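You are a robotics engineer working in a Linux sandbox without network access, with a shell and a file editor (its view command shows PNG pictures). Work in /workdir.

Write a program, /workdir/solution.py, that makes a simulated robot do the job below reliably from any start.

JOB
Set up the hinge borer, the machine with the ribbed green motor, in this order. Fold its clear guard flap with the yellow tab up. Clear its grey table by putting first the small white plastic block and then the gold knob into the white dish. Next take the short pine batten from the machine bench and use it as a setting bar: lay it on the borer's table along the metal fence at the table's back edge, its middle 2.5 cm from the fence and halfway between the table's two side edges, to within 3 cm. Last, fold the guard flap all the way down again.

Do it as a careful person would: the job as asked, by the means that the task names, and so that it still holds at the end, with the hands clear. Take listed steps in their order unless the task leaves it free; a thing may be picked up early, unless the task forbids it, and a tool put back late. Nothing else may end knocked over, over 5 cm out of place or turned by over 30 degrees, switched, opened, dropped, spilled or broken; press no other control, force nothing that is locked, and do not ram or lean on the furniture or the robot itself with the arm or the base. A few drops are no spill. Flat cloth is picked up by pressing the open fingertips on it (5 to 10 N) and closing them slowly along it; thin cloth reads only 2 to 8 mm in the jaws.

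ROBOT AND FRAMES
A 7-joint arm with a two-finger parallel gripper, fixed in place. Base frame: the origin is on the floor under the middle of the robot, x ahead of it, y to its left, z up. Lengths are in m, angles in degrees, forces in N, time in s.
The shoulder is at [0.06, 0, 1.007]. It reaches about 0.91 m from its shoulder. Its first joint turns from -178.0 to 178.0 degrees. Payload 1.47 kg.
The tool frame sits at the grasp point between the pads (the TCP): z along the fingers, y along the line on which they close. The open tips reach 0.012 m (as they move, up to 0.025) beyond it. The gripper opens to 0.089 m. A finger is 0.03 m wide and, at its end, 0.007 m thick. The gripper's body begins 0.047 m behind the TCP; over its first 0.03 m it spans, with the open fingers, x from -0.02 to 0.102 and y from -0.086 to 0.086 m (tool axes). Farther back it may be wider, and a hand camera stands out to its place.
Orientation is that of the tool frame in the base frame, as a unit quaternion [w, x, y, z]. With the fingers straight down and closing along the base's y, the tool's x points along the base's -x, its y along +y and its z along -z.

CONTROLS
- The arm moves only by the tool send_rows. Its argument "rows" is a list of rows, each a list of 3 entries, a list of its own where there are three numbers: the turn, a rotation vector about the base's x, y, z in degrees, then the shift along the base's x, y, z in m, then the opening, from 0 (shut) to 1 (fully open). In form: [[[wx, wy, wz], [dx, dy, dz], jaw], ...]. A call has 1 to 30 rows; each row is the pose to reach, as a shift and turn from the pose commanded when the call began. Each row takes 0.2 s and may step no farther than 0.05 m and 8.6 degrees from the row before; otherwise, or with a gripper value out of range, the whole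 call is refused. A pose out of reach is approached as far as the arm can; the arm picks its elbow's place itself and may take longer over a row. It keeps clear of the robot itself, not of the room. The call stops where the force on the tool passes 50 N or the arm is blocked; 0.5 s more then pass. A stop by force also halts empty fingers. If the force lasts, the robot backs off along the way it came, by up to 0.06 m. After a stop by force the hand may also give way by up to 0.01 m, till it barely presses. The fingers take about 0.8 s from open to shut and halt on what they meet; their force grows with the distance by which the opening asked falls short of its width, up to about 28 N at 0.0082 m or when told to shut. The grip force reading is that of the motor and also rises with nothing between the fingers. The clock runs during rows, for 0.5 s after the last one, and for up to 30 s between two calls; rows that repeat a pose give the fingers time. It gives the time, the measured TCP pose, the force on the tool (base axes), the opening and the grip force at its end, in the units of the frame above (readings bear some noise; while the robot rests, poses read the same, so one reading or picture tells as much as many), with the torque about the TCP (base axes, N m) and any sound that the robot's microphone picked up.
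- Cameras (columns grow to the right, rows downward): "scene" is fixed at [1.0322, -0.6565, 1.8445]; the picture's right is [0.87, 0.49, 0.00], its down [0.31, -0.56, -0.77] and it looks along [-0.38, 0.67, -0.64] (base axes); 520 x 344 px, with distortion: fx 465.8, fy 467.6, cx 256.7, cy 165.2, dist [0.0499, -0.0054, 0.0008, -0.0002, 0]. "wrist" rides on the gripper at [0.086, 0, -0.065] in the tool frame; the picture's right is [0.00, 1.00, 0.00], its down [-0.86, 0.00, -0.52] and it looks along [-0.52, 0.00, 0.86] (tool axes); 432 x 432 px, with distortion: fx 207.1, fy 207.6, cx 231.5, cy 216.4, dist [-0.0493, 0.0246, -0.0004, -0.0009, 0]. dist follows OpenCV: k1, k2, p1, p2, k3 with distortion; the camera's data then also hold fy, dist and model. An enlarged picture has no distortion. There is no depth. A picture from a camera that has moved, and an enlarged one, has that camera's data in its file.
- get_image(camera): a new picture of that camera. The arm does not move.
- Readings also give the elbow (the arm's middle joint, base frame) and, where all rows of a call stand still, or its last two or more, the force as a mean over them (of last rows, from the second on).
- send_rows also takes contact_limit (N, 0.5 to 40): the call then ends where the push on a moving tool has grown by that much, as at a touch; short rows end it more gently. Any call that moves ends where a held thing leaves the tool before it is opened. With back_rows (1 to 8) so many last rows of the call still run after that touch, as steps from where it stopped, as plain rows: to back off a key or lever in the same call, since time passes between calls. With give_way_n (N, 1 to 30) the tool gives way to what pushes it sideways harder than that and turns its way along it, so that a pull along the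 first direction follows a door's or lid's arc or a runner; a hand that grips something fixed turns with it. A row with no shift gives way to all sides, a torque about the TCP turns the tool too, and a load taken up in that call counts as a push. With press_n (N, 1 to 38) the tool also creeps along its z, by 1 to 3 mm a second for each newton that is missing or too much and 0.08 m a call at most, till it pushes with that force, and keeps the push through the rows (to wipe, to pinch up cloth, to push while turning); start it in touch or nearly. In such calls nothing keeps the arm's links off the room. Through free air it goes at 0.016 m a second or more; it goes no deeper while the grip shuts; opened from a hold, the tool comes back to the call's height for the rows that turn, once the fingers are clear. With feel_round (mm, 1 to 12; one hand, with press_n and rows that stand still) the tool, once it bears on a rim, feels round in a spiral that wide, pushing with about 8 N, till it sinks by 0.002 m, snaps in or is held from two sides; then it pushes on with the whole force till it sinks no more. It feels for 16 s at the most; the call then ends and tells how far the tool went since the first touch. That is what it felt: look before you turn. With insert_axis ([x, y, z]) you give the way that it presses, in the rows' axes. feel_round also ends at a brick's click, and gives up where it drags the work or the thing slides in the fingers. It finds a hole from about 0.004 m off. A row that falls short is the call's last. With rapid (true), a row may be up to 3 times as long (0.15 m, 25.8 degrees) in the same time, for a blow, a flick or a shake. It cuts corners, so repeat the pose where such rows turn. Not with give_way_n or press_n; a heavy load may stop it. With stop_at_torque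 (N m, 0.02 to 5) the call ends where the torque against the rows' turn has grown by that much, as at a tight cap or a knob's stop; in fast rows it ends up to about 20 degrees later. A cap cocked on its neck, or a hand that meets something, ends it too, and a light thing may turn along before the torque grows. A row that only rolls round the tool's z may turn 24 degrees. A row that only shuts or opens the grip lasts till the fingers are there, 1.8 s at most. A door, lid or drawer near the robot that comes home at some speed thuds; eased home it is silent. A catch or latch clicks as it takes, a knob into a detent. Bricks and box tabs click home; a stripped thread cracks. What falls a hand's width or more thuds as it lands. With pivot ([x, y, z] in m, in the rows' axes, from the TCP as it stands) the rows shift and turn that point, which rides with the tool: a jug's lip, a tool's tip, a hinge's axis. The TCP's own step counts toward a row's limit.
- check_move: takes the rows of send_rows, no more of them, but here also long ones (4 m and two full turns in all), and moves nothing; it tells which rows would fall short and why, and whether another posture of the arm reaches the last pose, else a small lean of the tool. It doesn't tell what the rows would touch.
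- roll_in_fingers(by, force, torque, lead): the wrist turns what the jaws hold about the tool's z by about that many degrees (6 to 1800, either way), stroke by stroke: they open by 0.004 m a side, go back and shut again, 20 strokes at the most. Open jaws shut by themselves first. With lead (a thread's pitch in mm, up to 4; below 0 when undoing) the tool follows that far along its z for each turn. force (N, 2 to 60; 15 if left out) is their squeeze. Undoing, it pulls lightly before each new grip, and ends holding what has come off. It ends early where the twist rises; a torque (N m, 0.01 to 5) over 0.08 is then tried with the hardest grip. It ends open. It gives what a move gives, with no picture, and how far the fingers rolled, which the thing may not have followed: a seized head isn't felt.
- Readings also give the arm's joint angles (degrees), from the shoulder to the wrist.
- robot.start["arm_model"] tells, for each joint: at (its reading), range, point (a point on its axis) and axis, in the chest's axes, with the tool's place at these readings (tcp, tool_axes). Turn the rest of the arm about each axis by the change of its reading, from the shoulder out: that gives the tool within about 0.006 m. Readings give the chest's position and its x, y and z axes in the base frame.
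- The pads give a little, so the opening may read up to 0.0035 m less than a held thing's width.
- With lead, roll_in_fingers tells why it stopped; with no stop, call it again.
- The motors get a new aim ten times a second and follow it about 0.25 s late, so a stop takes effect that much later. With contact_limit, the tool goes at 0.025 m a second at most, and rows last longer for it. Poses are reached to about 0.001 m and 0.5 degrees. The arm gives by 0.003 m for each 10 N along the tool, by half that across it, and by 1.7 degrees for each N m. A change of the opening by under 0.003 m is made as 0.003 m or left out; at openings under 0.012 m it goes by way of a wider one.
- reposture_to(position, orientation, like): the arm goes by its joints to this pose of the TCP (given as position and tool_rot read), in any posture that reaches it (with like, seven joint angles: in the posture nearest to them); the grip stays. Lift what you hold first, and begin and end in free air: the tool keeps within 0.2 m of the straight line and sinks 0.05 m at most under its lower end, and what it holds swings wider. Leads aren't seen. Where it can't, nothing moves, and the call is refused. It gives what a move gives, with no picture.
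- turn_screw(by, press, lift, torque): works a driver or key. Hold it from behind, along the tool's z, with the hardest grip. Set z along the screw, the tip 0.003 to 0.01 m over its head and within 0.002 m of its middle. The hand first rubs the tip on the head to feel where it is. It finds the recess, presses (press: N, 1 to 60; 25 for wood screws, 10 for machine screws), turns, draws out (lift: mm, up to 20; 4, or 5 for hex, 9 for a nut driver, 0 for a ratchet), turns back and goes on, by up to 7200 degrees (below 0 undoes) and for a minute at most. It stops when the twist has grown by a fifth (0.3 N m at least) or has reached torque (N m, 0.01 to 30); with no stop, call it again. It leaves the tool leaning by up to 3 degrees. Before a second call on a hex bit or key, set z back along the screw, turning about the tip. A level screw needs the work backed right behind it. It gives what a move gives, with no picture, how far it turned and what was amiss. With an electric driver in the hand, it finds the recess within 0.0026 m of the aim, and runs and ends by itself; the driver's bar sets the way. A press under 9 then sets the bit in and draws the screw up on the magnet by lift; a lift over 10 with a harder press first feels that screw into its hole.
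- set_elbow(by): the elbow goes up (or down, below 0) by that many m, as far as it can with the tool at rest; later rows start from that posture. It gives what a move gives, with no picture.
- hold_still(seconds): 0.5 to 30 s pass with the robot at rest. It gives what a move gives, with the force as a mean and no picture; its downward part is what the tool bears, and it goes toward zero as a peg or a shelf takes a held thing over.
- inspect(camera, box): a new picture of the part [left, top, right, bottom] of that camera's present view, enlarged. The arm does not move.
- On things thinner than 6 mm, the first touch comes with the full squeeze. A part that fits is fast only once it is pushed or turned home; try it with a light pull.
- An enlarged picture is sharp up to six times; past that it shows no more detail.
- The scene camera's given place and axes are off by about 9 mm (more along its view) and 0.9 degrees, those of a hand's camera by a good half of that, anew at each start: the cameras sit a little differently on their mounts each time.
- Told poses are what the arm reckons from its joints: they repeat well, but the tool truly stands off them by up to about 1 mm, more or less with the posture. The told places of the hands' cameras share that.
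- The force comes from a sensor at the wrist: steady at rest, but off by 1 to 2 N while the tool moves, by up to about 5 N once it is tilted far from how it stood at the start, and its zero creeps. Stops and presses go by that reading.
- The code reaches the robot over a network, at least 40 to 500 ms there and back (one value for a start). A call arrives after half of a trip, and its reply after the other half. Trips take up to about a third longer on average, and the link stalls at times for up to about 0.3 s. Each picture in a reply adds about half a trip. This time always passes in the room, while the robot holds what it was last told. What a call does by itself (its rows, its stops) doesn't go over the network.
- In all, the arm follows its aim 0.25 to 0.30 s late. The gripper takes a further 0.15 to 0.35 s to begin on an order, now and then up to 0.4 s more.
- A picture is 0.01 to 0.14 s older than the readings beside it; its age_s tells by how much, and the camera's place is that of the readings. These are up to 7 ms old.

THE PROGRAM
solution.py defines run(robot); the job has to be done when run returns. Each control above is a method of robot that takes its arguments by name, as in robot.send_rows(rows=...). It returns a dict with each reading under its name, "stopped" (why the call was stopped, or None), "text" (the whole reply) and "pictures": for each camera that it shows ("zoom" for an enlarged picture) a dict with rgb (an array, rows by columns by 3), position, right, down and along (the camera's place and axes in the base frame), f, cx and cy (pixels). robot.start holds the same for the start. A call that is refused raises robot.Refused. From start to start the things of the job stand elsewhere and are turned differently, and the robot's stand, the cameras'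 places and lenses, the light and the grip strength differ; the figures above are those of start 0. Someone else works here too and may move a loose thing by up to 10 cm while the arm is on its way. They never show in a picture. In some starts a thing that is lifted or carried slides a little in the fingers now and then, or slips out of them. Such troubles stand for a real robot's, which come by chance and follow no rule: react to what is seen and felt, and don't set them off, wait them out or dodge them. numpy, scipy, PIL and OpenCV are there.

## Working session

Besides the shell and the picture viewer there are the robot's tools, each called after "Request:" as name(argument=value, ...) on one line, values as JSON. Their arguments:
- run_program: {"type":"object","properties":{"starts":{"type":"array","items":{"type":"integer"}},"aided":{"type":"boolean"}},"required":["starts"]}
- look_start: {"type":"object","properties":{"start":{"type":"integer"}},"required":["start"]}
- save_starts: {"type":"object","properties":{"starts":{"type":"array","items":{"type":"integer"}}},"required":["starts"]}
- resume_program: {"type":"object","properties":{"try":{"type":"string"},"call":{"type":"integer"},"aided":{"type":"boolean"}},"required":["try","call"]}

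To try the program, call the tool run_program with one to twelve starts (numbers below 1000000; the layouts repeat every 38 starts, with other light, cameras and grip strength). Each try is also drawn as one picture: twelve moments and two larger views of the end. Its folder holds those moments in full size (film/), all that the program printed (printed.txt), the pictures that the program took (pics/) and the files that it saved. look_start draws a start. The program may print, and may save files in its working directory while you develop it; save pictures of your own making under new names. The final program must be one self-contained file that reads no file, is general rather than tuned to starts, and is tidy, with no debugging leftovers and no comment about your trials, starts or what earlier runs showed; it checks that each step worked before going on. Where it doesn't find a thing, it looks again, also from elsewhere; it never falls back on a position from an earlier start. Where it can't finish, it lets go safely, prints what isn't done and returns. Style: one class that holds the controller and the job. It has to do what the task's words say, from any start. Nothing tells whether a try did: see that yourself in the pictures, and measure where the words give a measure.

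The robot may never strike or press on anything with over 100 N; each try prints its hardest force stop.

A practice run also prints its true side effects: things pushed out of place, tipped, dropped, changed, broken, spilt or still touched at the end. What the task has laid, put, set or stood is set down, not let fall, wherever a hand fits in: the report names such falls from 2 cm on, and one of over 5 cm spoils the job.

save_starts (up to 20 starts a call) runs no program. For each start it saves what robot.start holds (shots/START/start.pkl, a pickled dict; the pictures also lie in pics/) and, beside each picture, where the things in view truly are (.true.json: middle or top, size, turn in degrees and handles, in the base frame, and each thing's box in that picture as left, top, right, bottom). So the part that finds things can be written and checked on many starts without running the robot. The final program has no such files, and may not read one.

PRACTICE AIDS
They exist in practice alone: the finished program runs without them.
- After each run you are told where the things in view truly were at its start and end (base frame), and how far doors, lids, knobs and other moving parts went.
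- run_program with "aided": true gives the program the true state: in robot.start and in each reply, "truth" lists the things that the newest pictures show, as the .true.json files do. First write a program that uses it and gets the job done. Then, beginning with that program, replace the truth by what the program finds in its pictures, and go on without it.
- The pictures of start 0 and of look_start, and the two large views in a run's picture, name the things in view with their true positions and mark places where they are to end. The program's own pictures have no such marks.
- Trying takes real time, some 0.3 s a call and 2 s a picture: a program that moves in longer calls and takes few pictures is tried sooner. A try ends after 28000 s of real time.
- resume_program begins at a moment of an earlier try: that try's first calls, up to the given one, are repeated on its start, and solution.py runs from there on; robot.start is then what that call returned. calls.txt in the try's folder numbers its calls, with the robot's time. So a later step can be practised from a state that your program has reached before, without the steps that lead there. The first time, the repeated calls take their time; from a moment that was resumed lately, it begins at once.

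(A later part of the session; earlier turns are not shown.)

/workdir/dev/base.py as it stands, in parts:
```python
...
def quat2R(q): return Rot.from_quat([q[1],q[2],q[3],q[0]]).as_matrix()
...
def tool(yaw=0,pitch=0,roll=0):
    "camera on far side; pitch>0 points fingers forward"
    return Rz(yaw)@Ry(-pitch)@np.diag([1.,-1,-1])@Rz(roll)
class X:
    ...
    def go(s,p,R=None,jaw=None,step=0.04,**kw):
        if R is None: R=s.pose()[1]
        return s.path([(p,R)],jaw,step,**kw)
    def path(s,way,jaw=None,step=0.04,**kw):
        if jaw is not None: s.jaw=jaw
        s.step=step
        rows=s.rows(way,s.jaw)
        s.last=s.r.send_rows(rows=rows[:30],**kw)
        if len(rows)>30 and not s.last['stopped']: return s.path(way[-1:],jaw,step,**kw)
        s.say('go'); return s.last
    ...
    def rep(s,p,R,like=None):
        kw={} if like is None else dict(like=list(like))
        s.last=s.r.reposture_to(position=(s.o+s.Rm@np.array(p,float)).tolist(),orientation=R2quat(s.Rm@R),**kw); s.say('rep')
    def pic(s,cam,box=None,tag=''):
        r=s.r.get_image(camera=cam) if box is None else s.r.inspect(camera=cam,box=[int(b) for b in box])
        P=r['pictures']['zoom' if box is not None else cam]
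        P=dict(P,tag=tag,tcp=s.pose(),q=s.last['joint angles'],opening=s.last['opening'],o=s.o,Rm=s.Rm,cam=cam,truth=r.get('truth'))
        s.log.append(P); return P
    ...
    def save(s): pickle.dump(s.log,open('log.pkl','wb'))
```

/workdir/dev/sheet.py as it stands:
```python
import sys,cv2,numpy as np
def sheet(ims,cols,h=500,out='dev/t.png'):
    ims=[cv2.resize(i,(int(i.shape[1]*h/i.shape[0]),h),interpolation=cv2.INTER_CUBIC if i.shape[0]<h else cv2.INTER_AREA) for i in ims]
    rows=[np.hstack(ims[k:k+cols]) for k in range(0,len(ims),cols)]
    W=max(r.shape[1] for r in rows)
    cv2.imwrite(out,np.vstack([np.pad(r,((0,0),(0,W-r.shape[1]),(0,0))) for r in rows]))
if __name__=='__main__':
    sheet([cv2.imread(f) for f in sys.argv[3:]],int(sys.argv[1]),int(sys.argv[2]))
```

View /workdir/dev/t.png

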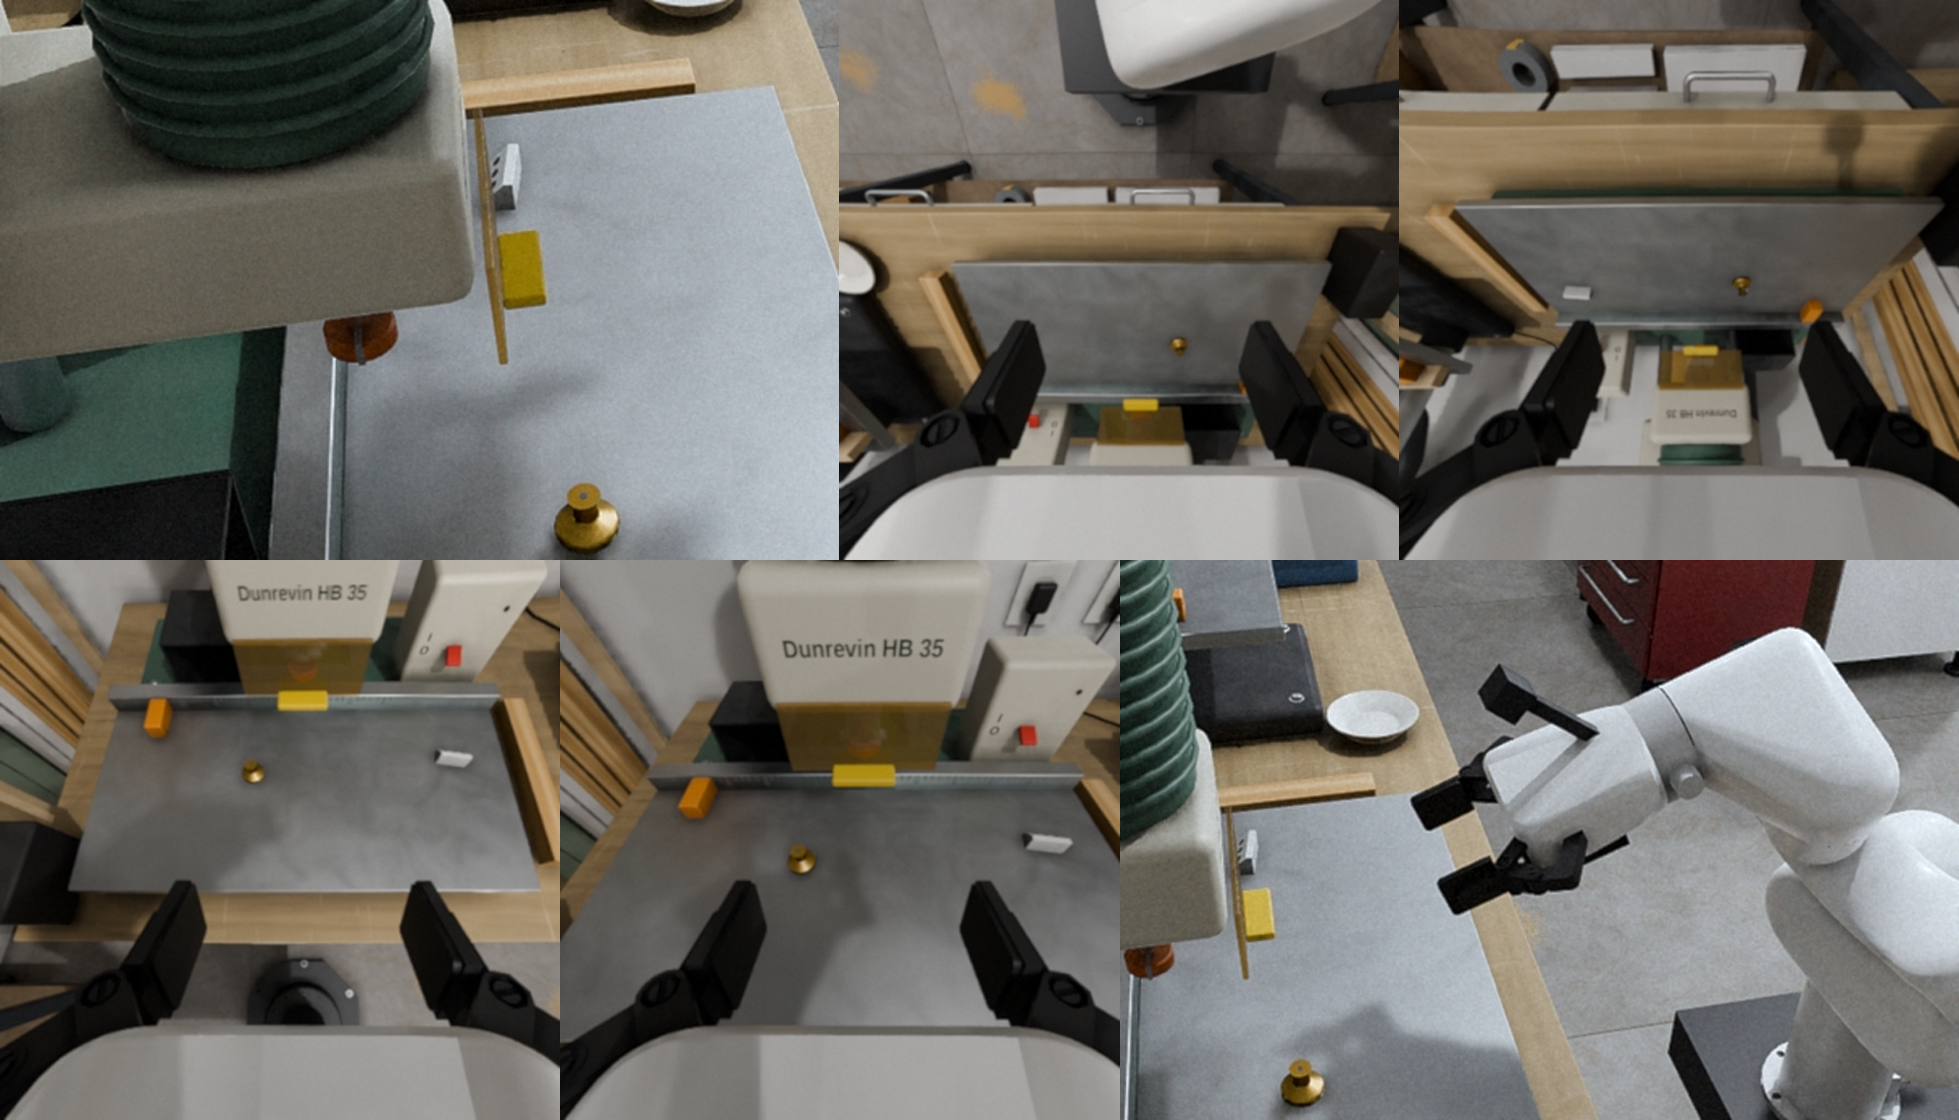

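```bash
cd /workdir; cat > dev/kin0.py <<'E'
import sys; sys.path.insert(0,'dev')
from base import *
for i in (0,7,26):
    s=pickle.load(open(f'shots/{i}/start.pkl','rb')); m=s['arm_model']
    P=np.array(m['point']);A=np.array(m['axis']);q=np.array(m['at'])
    R=np.eye(3);t=np.zeros(3);P0=[];A0=[]
    for k in range(7):
        P0.append(R@P[k]+t);A0.append(R@A[k])
        Rk=Rot.from_rotvec(A0[-1]*-q[k],degrees=True).as_matrix()
        R,t=Rk@R,Rk@(t-P0[-1])+P0[-1]
    print(np.c_[P0,A0].round(4)); print(R@m['tcp']+t,(R@np.array(m['tool_axes']).T).round(3).tolist())
for i in range(38):
    s=pickle.load(open(f'shots/{i}/start.pkl','rb')); w=s['pictures']['wrist']; R=quat2R(s['tool_rot'])
    print(i,s['joint angles'],(w['position']-s['position'])@R,w['along']@R,w['cx'],w['cy'],w['dist'][:2]) if i%3==0 else 0
E
python3 dev/kin0.py
```

```text
[[ 0.06    0.      0.      0.      0.      1.    ]
 [ 0.06    0.      0.      0.      1.      0.    ]
 [ 0.06   -0.      0.293   0.     -0.      1.    ]
 [ 0.1125  0.      0.293  -0.0001  1.     -0.    ]
 [ 0.035  -0.      0.6355  0.      0.      1.    ]
 [ 0.035  -0.      0.6355 -0.      1.      0.    ]
 [-0.041   0.      0.7326  0.0002 -0.      1.    ]]
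[-0.041   0.0001  0.8824] [[-1.0, -0.0, 0.0], [0.0, -1.0, -0.0], [0.0, -0.0, 1.0]]
[[ 0.06    0.      0.      0.      0.      1.    ]
 [ 0.06    0.      0.      0.      1.      0.    ]
 [ 0.06    0.      0.293   0.      0.      1.    ]
 [ 0.1125  0.0001  0.293  -0.      1.      0.    ]
 [ 0.035  -0.      0.6355 -0.0001 -0.0001  1.    ]
 [ 0.035  -0.      0.6355  0.      1.      0.    ]
 [-0.0409  0.      0.7325 -0.      0.      1.    ]]
[-0.0409  0.      0.8823] [[-1.0, -0.0, -0.0], [0.0, -1.0, 0.0], [-0.0, 0.0, 1.0]]
[[ 0.06    0.      0.      0.      0.      1.    ]
 [ 0.06    0.      0.     -0.      1.      0.    ]
 [ 0.06   -0.      0.293   0.      0.      1.    ]
 [ 0.1125 -0.0001  0.293  -0.      1.      0.    ]
 [ 0.0351 -0.      0.6355 -0.     -0.0001  1.    ]
 [ 0.0351 -0.      0.6355 -0.0001  1.      0.    ]
 [-0.0409 -0.      0.7324  0.     -0.0001  1.    ]]
[-0.0409 -0.      0.8822] [[-1.0, 0.0, 0.0], [-0.0, -1.0, -0.0], [0.0, -0.0, 1.0]]
0 [52.8, -18.7, -10.3, 85.2, -3.6, 113.2, -138.4] [ 0.0866 -0.0001 -0.0645] [-0.5175 -0.0005  0.8557] 231.5 216.4 [-0.0493  0.0246]
3 [109.7, -65.4, -34.7, 90.0, -51.2, 138.3, -129.2] [ 0.0864 -0.0001 -0.0647] [-0.518  -0.0013  0.8554] 231.5 216.4 [-0.0493  0.0246]
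6 [-30.9, -14.1, -8.2, 82.0, -2.2, 112.0, 140.4] [ 0.0865 -0.     -0.0646] [-0.5197 -0.0014  0.8544] 231.5 216.4 [-0.0493  0.0246]
9 [45.0, -14.6, 0.1, 84.2, 0.0, 110.4, -134.9] [ 0.0865  0.     -0.0645] [-0.5165  0.0008  0.8563] 231.5 216.4 [-0.0493  0.0246]
12 [44.7, -14.2, -0.6, 82.9, -0.1, 111.3, -135.9] [ 0.0863  0.0002 -0.0647] [-0.5164  0.      0.8563] 231.5 216.4 [-0.0493  0.0246]
15 [98.9, -38.4, -34.4, 71.7, -31.2, 137.2, -133.3] [ 0.0861  0.0001 -0.0645] [-0.5174 -0.0031  0.8558] 231.5 216.4 [-0.0493  0.0246]
18 [-61.3, -13.8, -1.0, 83.1, -0.3, 110.7, 117.7] [ 0.0863  0.     -0.0644] [-0.5176  0.0004  0.8557] 231.5 216.4 [-0.0493  0.0246]
21 [56.9, -22.4, -13.6, 79.3, -6.1, 122.3, -138.9] [ 0.0861  0.0001 -0.0645] [-0.5184 -0.0008  0.8552] 231.5 216.4 [-0.0493  0.0246]
24 [-100.3, -39.9, 44.1, 86.3, 31.0, 120.4, 133.4] [ 0.0862 -0.     -0.0647] [-0.5167  0.0001  0.8561] 231.5 216.4 [-0.0493  0.0246]
27 [-94.2, -50.2, 40.7, 95.6, 35.8, 121.2, 135.0] [ 0.0861  0.0002 -0.0644] [-0.5163  0.001   0.8564] 231.5 216.4 [-0.0493  0.0246]
30 [-67.8, -8.9, -0.2, 86.0, 0.0, 102.9, 112.0] [ 0.0863  0.0003 -0.0646] [-0.5168 -0.0007  0.8561] 231.5 216.4 [-0.0493  0.0246]
33 [65.9, -26.5, -28.0, 75.5, -15.4, 127.3, -148.8] [ 0.0864  0.     -0.0646] [-0.5167 -0.0007  0.8561] 231.5 216.4 [-0.0493  0.0246]
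36 [90.2, -44.6, -32.5, 77.5, -33.8, 137.1, -140.2] [ 0.0863 -0.0001 -0.0647] [-0.516   0.0014  0.8565] 231.5 216.4 [-0.0493  0.0246]
```

```bash
cd /workdir; cat > dev/e2.py <<'E'
def run(robot):
    x=X(robot)
    def tiles():
        x.pic('wrist')
        for b in ([0,0,216,216],[216,0,432,216],[0,150,216,366],[216,150,432,366]): x.pic('wrist',b)
    x.go([-0.26,-0.3,1.25],tool(0,0,180))
    x.go([-0.26,-0.35,1.2],tool(0,30,180)); tiles()
    x.go([-0.22,-0.15,1.2],tool(-40,35,180)); tiles()
    x.go([-0.22,-0.25,1.25],tool(0,10,180))
    x.rep([-0.24,-0.25,1.25],tool(0,10,0))
    x.go([-0.16,-0.38,1.12],tool(0,45,0)); tiles()
    x.go([-0.12,-0.25,1.12],tool(-50,55,0)); tiles()
    x.go([-0.14,-0.25,1.12],tool(0,45,0))
    x.go([-0.10,-0.16,1.05],tool(45,65,0)); tiles()
    x.go([-0.16,-0.0,1.15],tool(10,50,0)); tiles()
    x.go([-0.14,0.1,1.12],tool(0,45,-30)); tiles()
    x.go([-0.20,-0.1,1.25],tool(20,70,0)); tiles()
    x.go([-0.20,-0.38,1.25],tool(-20,65,0)); tiles()
    x.save()
E
cat dev/base.py dev/e2.py > solution.py
```

```text
(no output)
```

Request:
run_program(starts=[14], aided=true)

```text
start 14: the program ran to its end; ended at 38 s after 58 calls; force stops 0; side effects: none; picture: runs/005_start14/film.png
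truly, at the start (base frame, m): hinge borer guard middle [0.626, 0.3, 1.071], turned to -0.0 degrees (shut 0.0, open 100.0); corner block middle [0.663, 0.195, 0.95], turned -31.0 degrees; trinket dish middle [0.51, -0.147, 0.892], turned -10.0 degrees; door knob middle [0.701, 0.312, 0.952], turned 173.0 degrees; pine batten middle [0.682, -0.046, 0.894], turned -180.0 degrees; hinge borer table top [0.617, 0.3, 0.94], turned -90.0 degrees
truly, at the end (base frame, m): hinge borer guard middle [0.626, 0.3, 1.071], turned to -0.0 degrees (shut 0.0, open 100.0); corner block middle [0.663, 0.195, 0.95], turned -31.0 degrees; trinket dish middle [0.51, -0.147, 0.892], turned -10.0 degrees; door knob middle [0.701, 0.312, 0.952], turned 173.0 degrees; pine batten middle [0.682, -0.046, 0.894], turned -180.0 degrees; hinge borer table top [0.617, 0.3, 0.94], turned -90.0 degrees; pillar drill guard middle [0.583, -0.33, 1.254], turned to 90.0 degrees (shut 0.0, open 95.0); pillar drill switch middle [0.597, -0.322, 1.374], turned to -0.0 degrees (shut 0.0, open 50.0); pillar drill quill middle [0.667, -0.33, 1.266], slid to -0.0 (shut 0.0, open 0.07); pillar drill spindle middle [0.67, -0.33, 1.217], turned to 0.0 degrees (shut 0.0, open 360.0); hinge borer switch middle [0.746, 0.095, 1.004], turned to -0.0 degrees (shut 0.0, open 50.0)
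truly, parts that move: hinge borer guard turns from 0 (shut) to 100 (open) degrees: -0 at the start, -0 to -0 on the way, -0 at the end; pillar drill guard turns from 0 (shut) to 95 (open) degrees: 90 at the start, 90 to 90 on the way, 90 at the end; pillar drill switch turns from 0 (shut) to 50 (open) degrees: -0 at the start, -0 to -0 on the way, -0 at the end; pillar drill quill slides from 0 (shut) to 70 (open) mm: -0 at the start, -0 to -0 on the way, -0 at the end; pillar drill spindle turns from 0 (shut) to 360 (open) degrees: 0 at the start, 0 to 0 on the way, 0 at the end; hinge borer spindle turns from 0 (shut) to 360 (open) degrees: 0 at the start, 0 to 0 on the way, 0 at the end; hinge borer switch turns from 0 (shut) to 50 (open) degrees: -0 at the start, -0 to -0 on the way, -0 at the end; hinge borer head slides from 0 (shut) to 75 (open) mm: -0 at the start, -0 to -0 on the way, -0 at the end
go t 2.8 [-0.2597 -0.2993  1.2505] z [ 0.  0. -1.] F [ 0.3  0.  -0.2] op 0.0888 0.0 q [35.6, -26.0, -21.1, 90.9, -9.9, 113.2, -167.5] None []
go t 4.5 [-0.2596 -0.3497  1.1995] z [ 0.5  -0.   -0.87] F [ 0.  -0.1 -0.2] op 0.0888 0.0 q [34.5, -60.3, -19.5, 128.7, -27.2, 80.8, -162.2] None []
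go t 8.0 [-0.2211 -0.1518  1.2002] z [ 0.44 -0.37 -0.82] F [ 0.1 -0.1 -0.2] op 0.0888 0.0 q [21.1, -28.0, 17.2, 112.5, -26.2, 86.2, -103.0] None []
go t 11.6 [-0.2192 -0.2492  1.2496] z [ 0.17  0.   -0.99] F [ 0.2  0.  -0.2] op 0.0888 0.0 q [31.2, -25.6, -13.2, 95.4, -8.7, 100.0, -163.7] None []
rep t 15.6 [-0.2401 -0.2497  1.2499] z [ 0.17  0.   -0.99] F [-0.1  0.3 -0.2] op 0.0888 0.1 q [-31.6, -32.3, 22.7, 97.5, 14.1, 102.5, -6.8] None []
go t 17.7 [-0.1599 -0.3799  1.1209] z [ 0.71  0.   -0.71] F [ 0.  -0.2 -0.4] op 0.0888 0.0 q [-16.5, -45.1, 1.3, 148.4, 21.1, 34.5, -27.9] None []
go t 21.4 [-0.1202 -0.2502  1.1191] z [ 0.52 -0.63 -0.57] F [-0.3 -0.5  0.4] op 0.0888 0.0 q [-25.1, -31.9, 43.6, 130.8, -35.7, 55.2, 84.6] None []
go t 24.5 [-0.1397 -0.2503  1.1192] z [ 0.71  0.   -0.71] F [ 0.  -0.1 -0.4] op 0.0888 0.1 q [14.0, -42.2, -4.9, 147.4, -18.3, 31.1, 20.8] None []
go t 26.5 [-0.0997 -0.1599  1.0506] z [ 0.64  0.64 -0.42] F [ 0.3  0.  -0.2] op 0.0888 0.0 q [73.8, -47.8, -66.4, 155.1, -18.5, -4.5, -31.7] None []
go t 29.1 [-0.1603 -0.0004  1.1498] z [ 0.75  0.13 -0.64] F [ 0.4 -0.2 -0.7] op 0.0888 0.0 q [2.0, -30.9, 35.4, 131.6, -11.9, 30.2, 39.0] None []
go t 31.2 [-0.1407  0.1008  1.1208] z [ 0.71  0.01 -0.71] F [-0.4 -0.3 -0.3] op 0.0888 0.0 q [-12.4, -2.6, 65.9, 107.2, -42.8, 52.3, 44.4] None []
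go t 34.1 [-0.1992 -0.1007  1.2502] z [ 0.88  0.32 -0.35] F [ 0.  -0.3 -0.5] op 0.0888 0.1 q [19.6, -52.2, 8.5, 148.2, -8.0, 14.5, 15.7] None []
go t 37.0 [-0.2006 -0.3806  1.2491] z [ 0.85 -0.31 -0.42] F [ 0.  -0.5  0. ] op 0.0888 0.1 q [-11.5, -60.4, 0.9, 148.1, -16.3, 28.6, 18.9] None []
```

```bash
cd /workdir; python3 -c "
import pickle,sys
sys.path.insert(0,'dev')
from sheet import *
L=pickle.load(open('runs/005_start14/log.pkl','rb'))
print([(p['rgb'].shape,p['f'],p['cx'],p['cy'],p['along']) for p in L[:5]])
sheet([L[i]['rgb'][:,:,::-1] for i in range(0,45,5)],3,520)
"
```

```text
[((432, 432, 3), 207.1, 231.5, 216.4, array([ 0.8744, -0.0028, -0.4851])), ((432, 432, 3), 405.5, 462.2, 432.4, array([ 0.8744, -0.0028, -0.4852])), ((432, 432, 3), 403.4, 30.4, 431.4, array([ 0.8743, -0.0028, -0.4853])), ((432, 432, 3), 406.0, 462.4, 132.0, array([ 0.8742, -0.0029, -0.4855])), ((432, 432, 3), 403.3, 30.6, 133.0, array([ 0.8742, -0.0028, -0.4856]))]
```

View /workdir/dev/t.png

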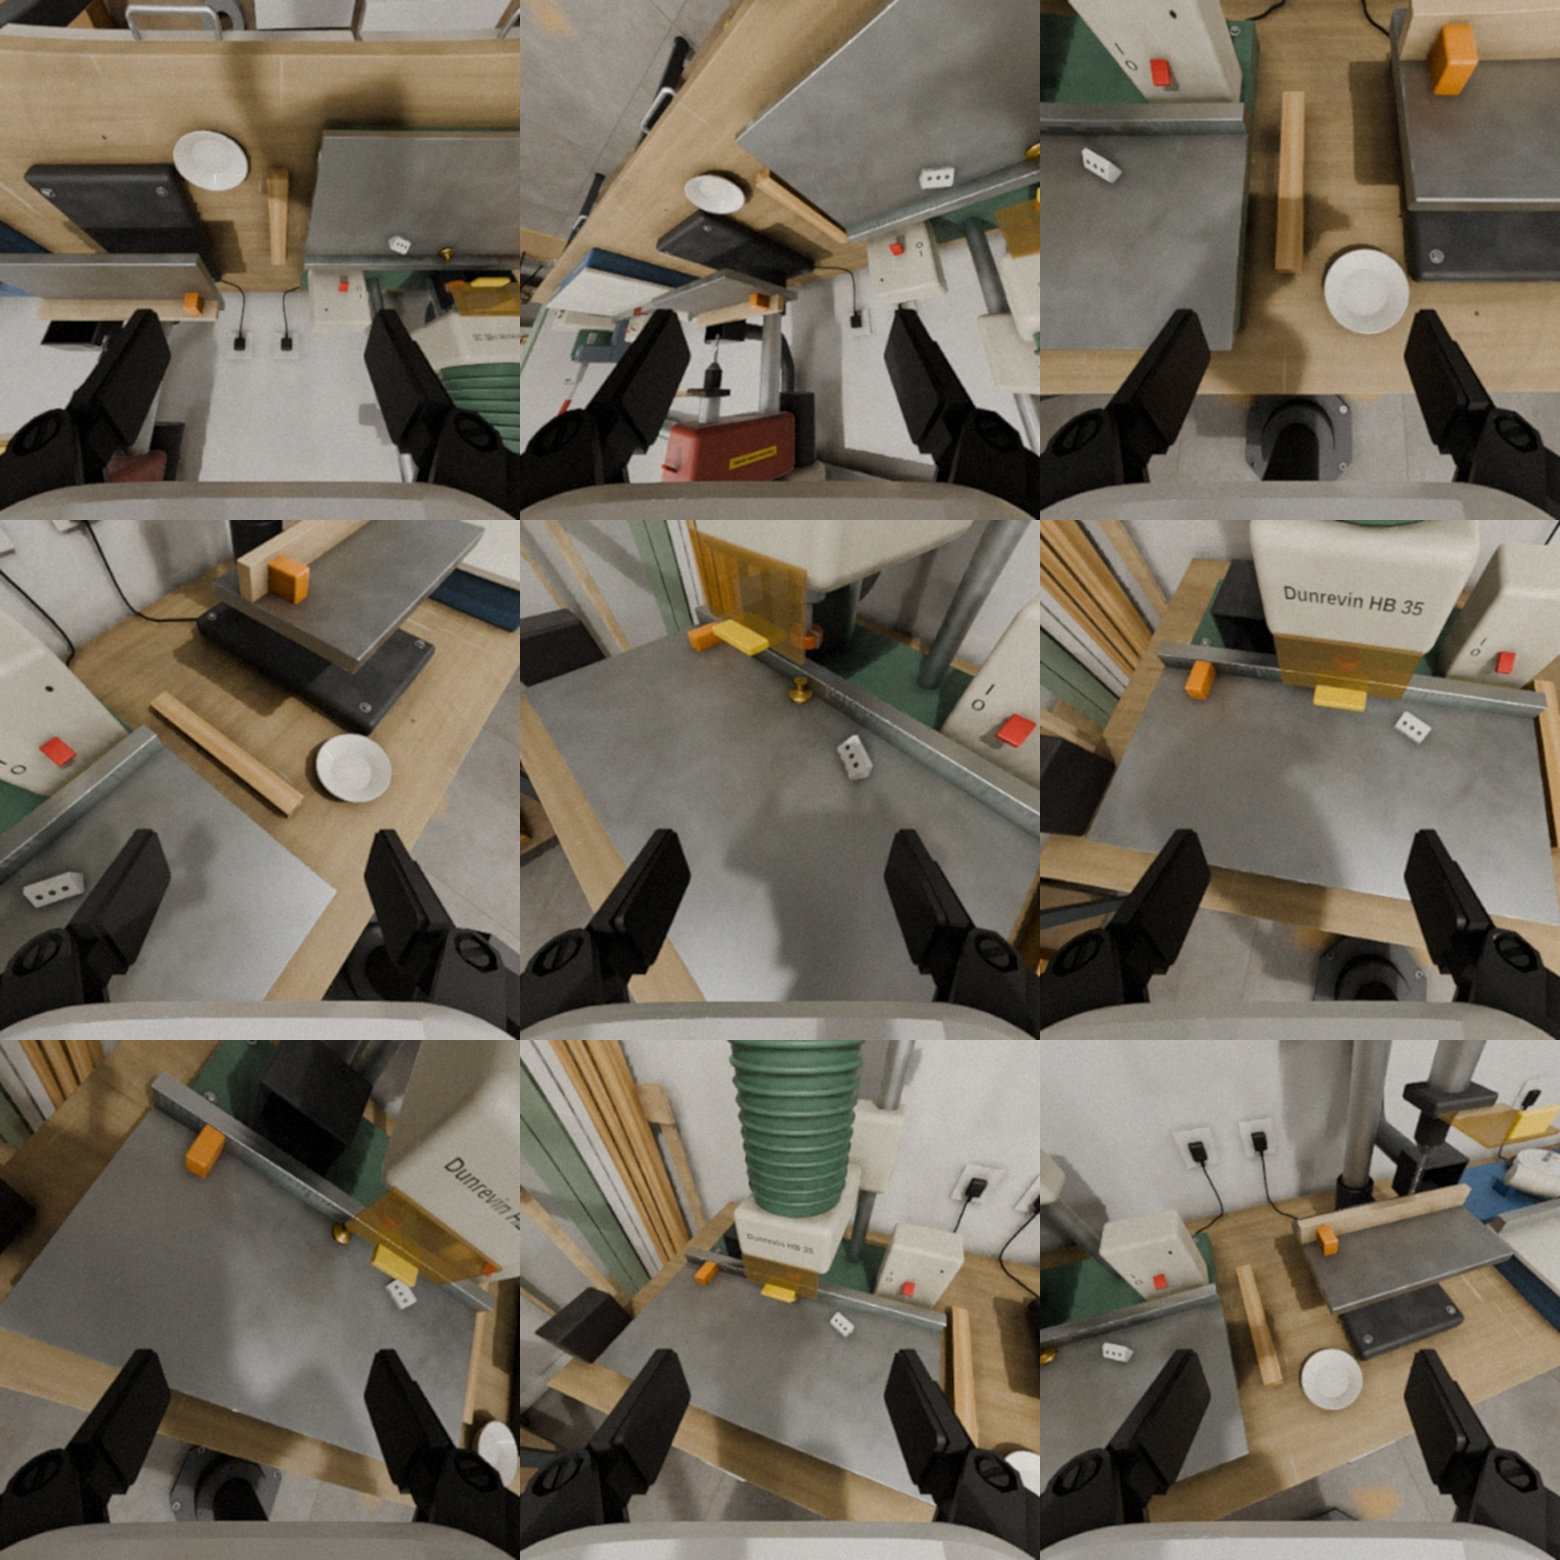

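```bash
cd /workdir; cat > dev/cam.py <<'E'
from base import *
from scipy.optimize import least_squares
class Cam:
    "camera in the machine frame, with an error e=(rotvec, shift) in camera axes"
    def __init__(s,P,e=np.zeros(6)):
        R=P['Rm'].T@np.c_[P['right'],P['down'],P['along']]
        U,_,V=np.linalg.svd(R);R=U@V
        s.p=(P['position']-P['o'])@P['Rm']+R@e[3:]; s.R=R@Rot.from_rotvec(e[:3]).as_matrix()
        s.K=np.array([[P['f'],0,P['cx']],[0,P.get('fy',P['f']),P['cy']],[0,0,1.]]); s.d=np.array(P.get('dist',np.zeros(5)),float); s.P=P
    def proj(s,X):
        c=(np.atleast_2d(X)-s.p)@s.R; z=np.maximum(c[:,2],1e-3); x,y=c[:,0]/z,c[:,1]/z; r=np.minimum(x*x+y*y,2.5);k1,k2,p1,p2,k3=s.d
        g=1+k1*r+k2*r*r
        return np.c_[(x*g+2*p1*x*y+p2*(r+2*x*x))*s.K[0,0]+s.K[0,2],(y*g+p1*(r+2*y*y)+2*p2*x*y)*s.K[1,1]+s.K[1,2]]
    def ray(s,uv):
        n=cv2.undistortPoints(np.array(uv,float).reshape(-1,1,2),s.K,s.d).reshape(-1,2)
        return np.c_[n,np.ones(len(n))]@s.R.T
    def hit(s,uv,val,ax=2):
        d=s.ray(uv);return s.p+d*((val-s.p[ax])/d[:,ax])[:,None]
def tri(cams,uvs):
    A=np.zeros((3,3));b=np.zeros(3)
    for c,uv in zip(cams,uvs):
        d=c.ray(uv)[0];d/=np.linalg.norm(d);M=np.eye(3)-np.outer(d,d);A+=M;b+=M@c.p
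    return np.linalg.solve(A,b)
E
cat > dev/ba1.py <<'E'
from cam import *
L=pickle.load(open('runs/005_start14/log.pkl','rb'))[::5]
picks=dict(TFR=[(324,132),(739,136),(1232,349),(336,891),(1248,1456)],
TFL=[(1086,840),(596,1370)],
FenceR=[(1244,119),(157,737),(1547,704),(945,1318),(1216,1291)],
FenceL=[(1160,652),(153,1087),(688,1255)],
DTFL=[(196,262),(1409,202),(356,660),(1336,1305)],DTFR=[(484,527),(1517,1250)],
DTBL=[(216,579),(1295,1225)],
DBs1=[(161,191),(1436,256),(366,708),(1368,1339)],DBs2=[(47,193),(417,647),(1451,1311)],
sw=[(343,286),(897,249),(1160,71),(58,751),(1016,730),(1506,662),(908,1289),(1160,1282)],
spot=[(104,137),(1477,313),(412,720)],
hole=[(937,178),(1099,165),(53,890),(853,757),(1412,727),(401,1294),(842,1324),(1116,1352)],
dot=[(1173,14),(50,688),(1171,1251)],
tab=[(489,283),(740,636),(1340,696),(396,1264),(778,1292)],
flapBR=[(803,664),(1403,698),(815,1296)],flapTR=[(806,570),(1424,651),(818,1272)],flapTL=[(697,531),(1276,633),(398,1187),(743,1258)],
stopfront=[(696,641),(1197,690),(200,1166),(703,1277)],
plug1=[(287,343),(1197,1151),(974,1188)],plug2=[(239,343),(856,321),(1259,1140)],
dfence=[(240,563),(1298,1222)],dguardtip=[(1412,1112)],
)
obs={}
for n,l in picks.items():
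    if len(l)>1: obs[n]=[((v//520)*3+u//520,(np.array([u%520,v%520])+.5)*432/520-.5) for u,v in l]
def solve(e,show=False):
    C=[Cam(P,e) for P in L];res=[]
    for n,o in obs.items():
        X=tri([C[k] for k,_ in o],[uv for _,uv in o]);r=np.array([C[k].proj(X)[0]-uv for k,uv in o]);res+=list(r.ravel())
        if show: print(n,X,np.abs(r).max().round(1))
    return np.r_[res,e[:3]/0.01,e[3:]/0.005]
r=least_squares(solve,np.zeros(6),loss='soft_l1',x_scale=.01);print(r.x);solve(r.x,True)
np.save('dev/e14.npy',r.x)
E
python3 dev/ba1.py
```

```text
[-0.0022  0.0041  0.002   0.0046  0.0015  0.0024]
TFR [-0.1758 -0.287   0.9299] 2.6
TFL [-0.1797  0.3514  0.8665] 2.9
FenceR [ 0.1094 -0.2887  0.9621] 3.5
FenceL [0.1167 0.2961 0.9491] 1.4
DTFL [-0.0505 -0.4642  1.0431] 6.3
DTFR [-0.05   -0.8158  1.0442] 0.1
DTBL [ 0.1423 -0.4633  1.0509] 2.7
DBs1 [-0.0667 -0.5357  0.9189] 0.7
DBs2 [-0.0663 -0.7267  0.9162] 1.6
sw [ 0.131  -0.2048  1.0035] 1.3
spot [-0.1358 -0.6035  0.8779] 0.6
hole [ 0.0466 -0.1047  0.9515] 1.5
dot [ 0.1447 -0.2459  1.0505] 1.0
tab [0.0016 0.0008 1.053 ] 0.9
flapBR [ 0.0125 -0.0587  1.051 ] 2.0
flapTR [ 0.0134 -0.0585  1.1057] 1.2
flapTL [0.0134 0.0578 1.1033] 3.2
stopfront [0.0541 0.2096 0.9558] 1.3
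plug1 [ 0.4664 -0.3181  1.0585] 0.7
plug2 [ 0.4711 -0.4728  1.0585] 0.5
dfence [ 0.0999 -0.4608  1.0844] 0.8
```

```bash
cd /workdir; cat > dev/ovl.py <<'E'
from cam import *
from sheet import sheet
BOX=dict(table=(-.18,.10,-.29,.29,.925,.94),fence=(.10,.12,-.29,.29,.94,.965),head=(.02,.2,-.065,.065,1.105,1.175),
flap=(.0105,.0135,-.059,.059,1.04,1.105),tab=(-.012,.01,-.02,.02,1.048,1.054),stop=(.052,.1,.2,.22,.942,.962),
sw=(.145,.22,-.27,-.17,.91,1.08),dt=(-.05,.15,-.81,-.46,1.03,1.05),db=(-.09,.3,-.75,-.51,.88,.915),bench=(-.26,.47,-2,.43,.84,.88),
black=(-.2,-.08,.33,.40,.88,.98))
def draw(c,boxes,sc=2,col=(255,0,255)):
    im=cv2.resize(c.P['rgb'][:,:,::-1],None,fx=sc,fy=sc,interpolation=cv2.INTER_CUBIC).copy()
    for b in boxes:
        V=np.array([[b[i],b[2+j],b[4+k]] for i in(0,1) for j in(0,1) for k in(0,1)])
        for i in range(8):
            for bit in(1,2,4):
                if not i&bit:
                    n=int(np.linalg.norm(V[i]-V[i|bit])/0.003)+2
                    P=np.linspace(V[i],V[i|bit],n);P=P[(P-c.p)@c.R[:,2]>.03]
                    if len(P)==0: continue
                    for u,v in (c.proj(P)+.5)*sc-.5:
                        if 0<=u<im.shape[1]-1 and 0<=v<im.shape[0]-1: im[int(round(v)),int(round(u))]=col
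    return im
if __name__=='__main__':
    L=pickle.load(open('runs/005_start14/log.pkl','rb'));e=np.load('dev/e14.npy')
    sheet([draw(Cam(L[i],e),BOX.values()) for i in (21,22,31,11)],2,864)
E
python3 dev/ovl.py
```

```text
(no output)
```

View /workdir/dev/t.png

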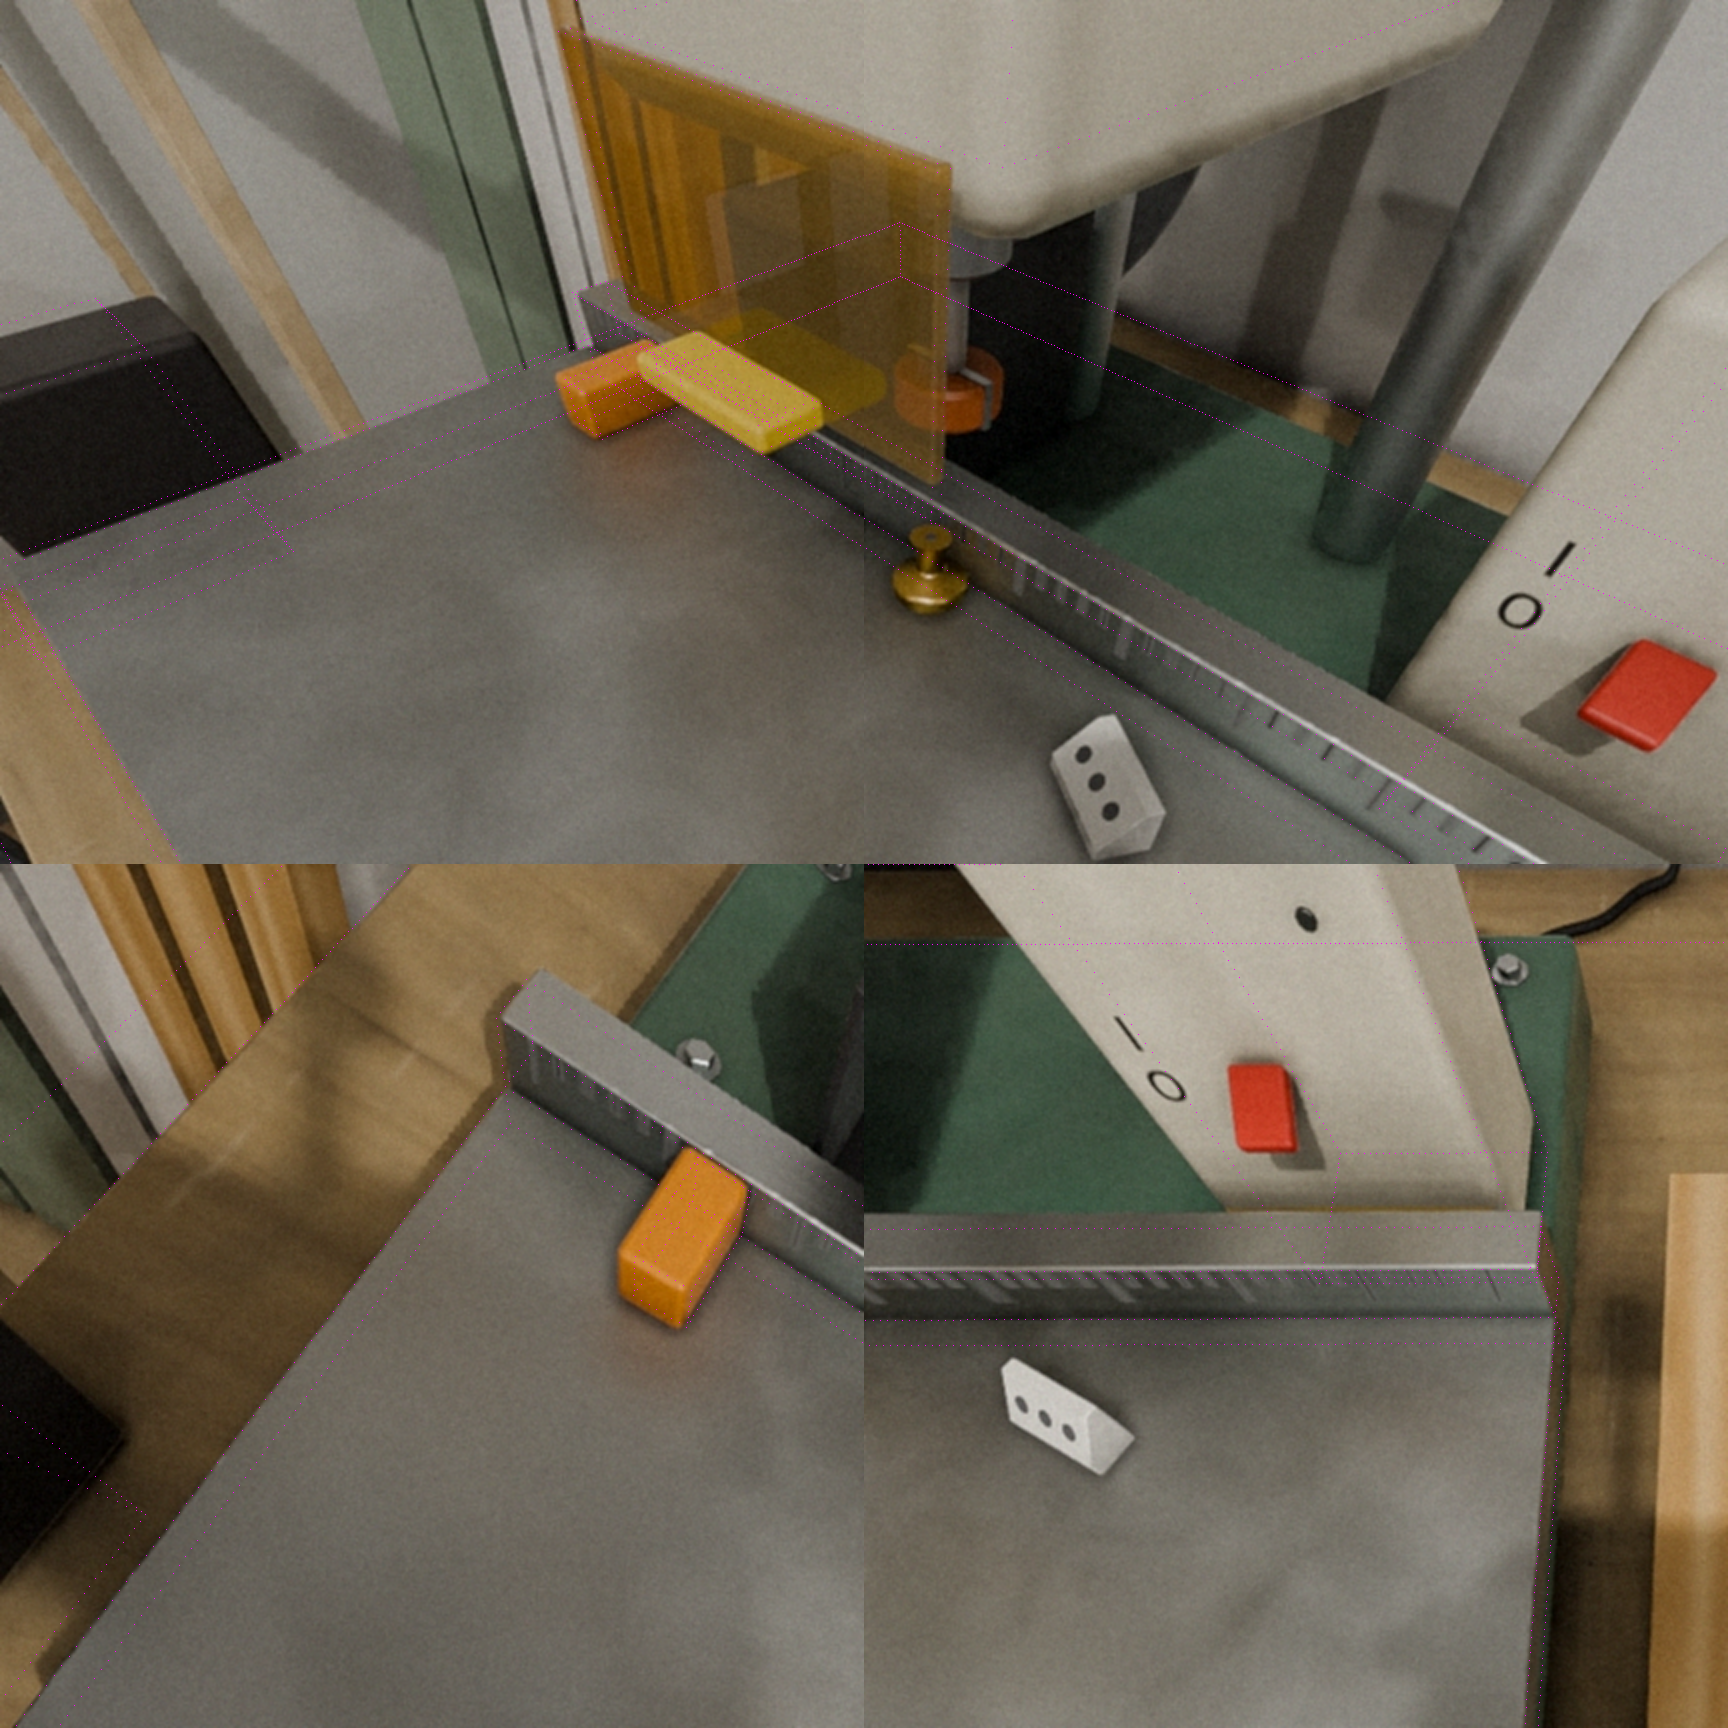

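```bash
cd /workdir; cat > dev/fit1.py <<'E'
from cam import *
from ovl import BOX,draw
from sheet import sheet
from scipy.ndimage import map_coordinates
L=pickle.load(open('runs/005_start14/log.pkl','rb'));e=np.load('dev/e14.npy')
par=dict(xf=-.178,yl=.29,yr=-.29,x0=.10,x1=.12,zf=.965,xb=-.26,yb=.43,sx=.052,sy0=.2,sy1=.22,sz=.962,tx=-.012,ty0=-.02,ty1=.02,tz=1.054,tzb=1.048,fy0=-.059,fy1=.059,fz=1.04,
dx=-.05,dy=-.46,dy1=-.81,dz=1.05,dzb=1.03,zt=.94,hy0=-.065,hy1=.065,hz=1.105,hx=.02)
def edges(p):
    g=type('g',(),p);z=g.zt
    return dict(front=((g.xf,-.28,z),(g.xf,.28,z)),left=((-.17,g.yl,z),(.09,g.yl,z)),right=((-.17,g.yr,z),(.09,g.yr,z)),
    foot=((g.x0,-.28,z),(g.x0,.19,z)),ftop=((g.x0,-.28,g.zf),(g.x0,.28,g.zf)),fback=((g.x1,-.28,g.zf),(g.x1,.28,g.zf)),
    bench=((g.xb,-.8,.88),(g.xb,.3,.88)),benchl=((0,g.yb,.88),(.3,g.yb,.88)),
    s0=((.056,g.sy0,g.sz),(.096,g.sy0,g.sz)),s1=((.056,g.sy1,g.sz),(.096,g.sy1,g.sz)),s2=((g.sx,.203,g.sz),(g.sx,.217,g.sz)),
    t0=((g.tx,-.017,g.tzb),(g.tx,.017,g.tzb)),t1=((-.009,g.ty0,1.051),(.007,g.ty0,1.051)),t2=((-.009,g.ty1,1.051),(.007,g.ty1,1.051)),t3=((.0105,-.017,g.tz),(.0105,.017,g.tz)),
    f0=((.012,g.fy0,1.05),(.012,g.fy0,1.1)),f1=((.012,g.fy1,1.05),(.012,g.fy1,1.1)),f2=((.012,-.055,g.fz),(.012,-.025,g.fz)),f3=((.012,.055,g.fz),(.012,.025,g.fz)),
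    d0=((g.dx,-.47,g.dz),(g.dx,-.8,g.dz)),d1=((-.04,g.dy,g.dz),(.09,g.dy,g.dz)),d2=((-.04,g.dy1,g.dz),(.09,g.dy1,g.dz)),d3=((g.dx,-.47,g.dzb),(g.dx,-.8,g.dzb)),
    h0=((.04,g.hy0,g.hz),(.15,g.hy0,g.hz)),h1=((.04,g.hy1,g.hz),(.15,g.hy1,g.hz)))
def blocked(c,P):
    out=np.zeros(len(P),bool);d=c.p-P
    for b in BOX.values():
        lo=np.array(b[::2])+.003;hi=np.array(b[1::2])-.003
        if (hi<lo).any(): lo,hi=lo-.002,hi+.002
        t0=(lo-P)/d;t1=(hi-P)/d
        a=np.minimum(t0,t1).max(1);bb=np.maximum(t0,t1).min(1)
        out|=(a<bb)&(a>0.02)&(a<1)
    return out
E0=edges(par);N={k:int(np.linalg.norm(np.subtract(*v))/(.01 if k[0] not in 'st' else .003))+2 for k,v in E0.items()}
def pts(p): return np.vstack([np.linspace(*v,N[k]) for k,v in edges(p).items()])
D=np.vstack([np.tile(np.subtract(*v)/np.linalg.norm(np.subtract(*v)),(N[k],1)) for k,v in E0.items()]);name=np.array([k for k in E0 for _ in range(N[k])])
Z=[P for i,P in enumerate(L) if i%5]
for it,W in enumerate((8,6,4,3,3)):
    M=[];X=pts(par)
    for P in Z:
        c=Cam(P,e);uv=c.proj(X);t=c.proj(X+D*.001)-uv;t/=np.linalg.norm(t,axis=1)[:,None]+1e-9;n=t[:,::-1]*[1,-1]
        n0=(c.ray(uv)@c.R); hand=(n0[:,1]>.18)&(np.abs(n0[:,0])>.33)|(n0[:,1]>.6)
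        ok=(uv>12).all(1)&(uv<420).all(1)&~blocked(c,X)&~hand&((X-c.p)@c.R[:,2]>.03)
        i=np.where(ok)[0]
        if not len(i): continue
        im=np.log(cv2.GaussianBlur(P['rgb'].astype(np.float32),(0,0),.8)+10);s=np.arange(-W,W+.01,.25)
        Q=uv[i,None,None]+s[None,:,None,None]*n[i,None,None]+np.arange(-3,4)[None,None,:,None]*t[i,None,None]
        v=np.stack([map_coordinates(im[:,:,k],[Q[...,1],Q[...,0]],order=1).mean(2) for k in range(3)],-1)
        g=np.linalg.norm(v[:,4:]-v[:,:-4],axis=-1);k=g.argmax(1);good=(g.max(1)>.05)&(k>0)&(k<g.shape[1]-1)
        i=i[good];M.append((P,i,uv[i]+n[i]*s[k[good]+2,None],n[i]))
    keys=list(par);p0=np.array([par[k] for k in keys])
    def f(x):
        X=pts(dict(zip(keys,x[6:])))
        return np.concatenate([((Cam(P,x[:6]).proj(X[i])-uv)*n).sum(1) for P,i,uv,n in M]+[(x[6:]-p0)*100])
    r=least_squares(f,np.r_[e,p0],loss='cauchy',f_scale=.7,x_scale=.001);e=r.x[:6];par=dict(zip(keys,r.x[6:]))
print(e,{k:round(float(v),4) for k,v in par.items()})
nm=np.concatenate([name[i] for _,i,_,_ in M]);res=r.fun[:len(nm)]
print({k:(int((nm==k).sum()),round(float(np.median(np.abs(res[nm==k]))),2)) for k in E0 if (nm==k).any()})
np.save('dev/e14.npy',e)
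E
python3 dev/fit1.py
```

```text
[-0.0003  0.0026 -0.0005  0.0053  0.0023  0.0019] {'xf': -0.1768, 'yl': 0.2904, 'yr': -0.2895, 'x0': 0.1003, 'x1': 0.1284, 'zf': 0.9651, 'xb': -0.2581, 'yb': 0.4225, 'sx': 0.0465, 'sy0': 0.2005, 'sy1': 0.2254, 'sz': 0.9642, 'tx': -0.0084, 'ty0': -0.0288, 'ty1': 0.025, 'tz': 1.0547, 'tzb': 1.0481, 'fy0': -0.0592, 'fy1': 0.0615, 'fz': 1.0481, 'dx': -0.0553, 'dy': -0.4609, 'dy1': -0.8089, 'dz': 1.047, 'dzb': 1.0308, 'zt': 0.9399, 'hy0': -0.071, 'hy1': 0.0446, 'hz': 1.1103, 'hx': 0.02}
{'front': (133, 0.5), 'left': (127, 0.25), 'right': (198, 0.28), 'foot': (276, 0.25), 'ftop': (323, 0.27), 'fback': (369, 0.25), 'bench': (67, 0.27), 'benchl': (39, 0.52), 's0': (67, 0.25), 's1': (75, 0.25), 's2': (30, 0.23), 't0': (79, 0.52), 't1': (32, 0.95), 't2': (23, 0.27), 't3': (75, 0.26), 'f0': (51, 1.22), 'f1': (34, 0.76), 'f2': (32, 0.49), 'f3': (23, 0.51), 'd0': (180, 0.01), 'd1': (71, 0.48), 'd2': (21, 0.54), 'd3': (180, 0.25), 'h0': (30, 0.18), 'h1': (2, 0.13)}
```

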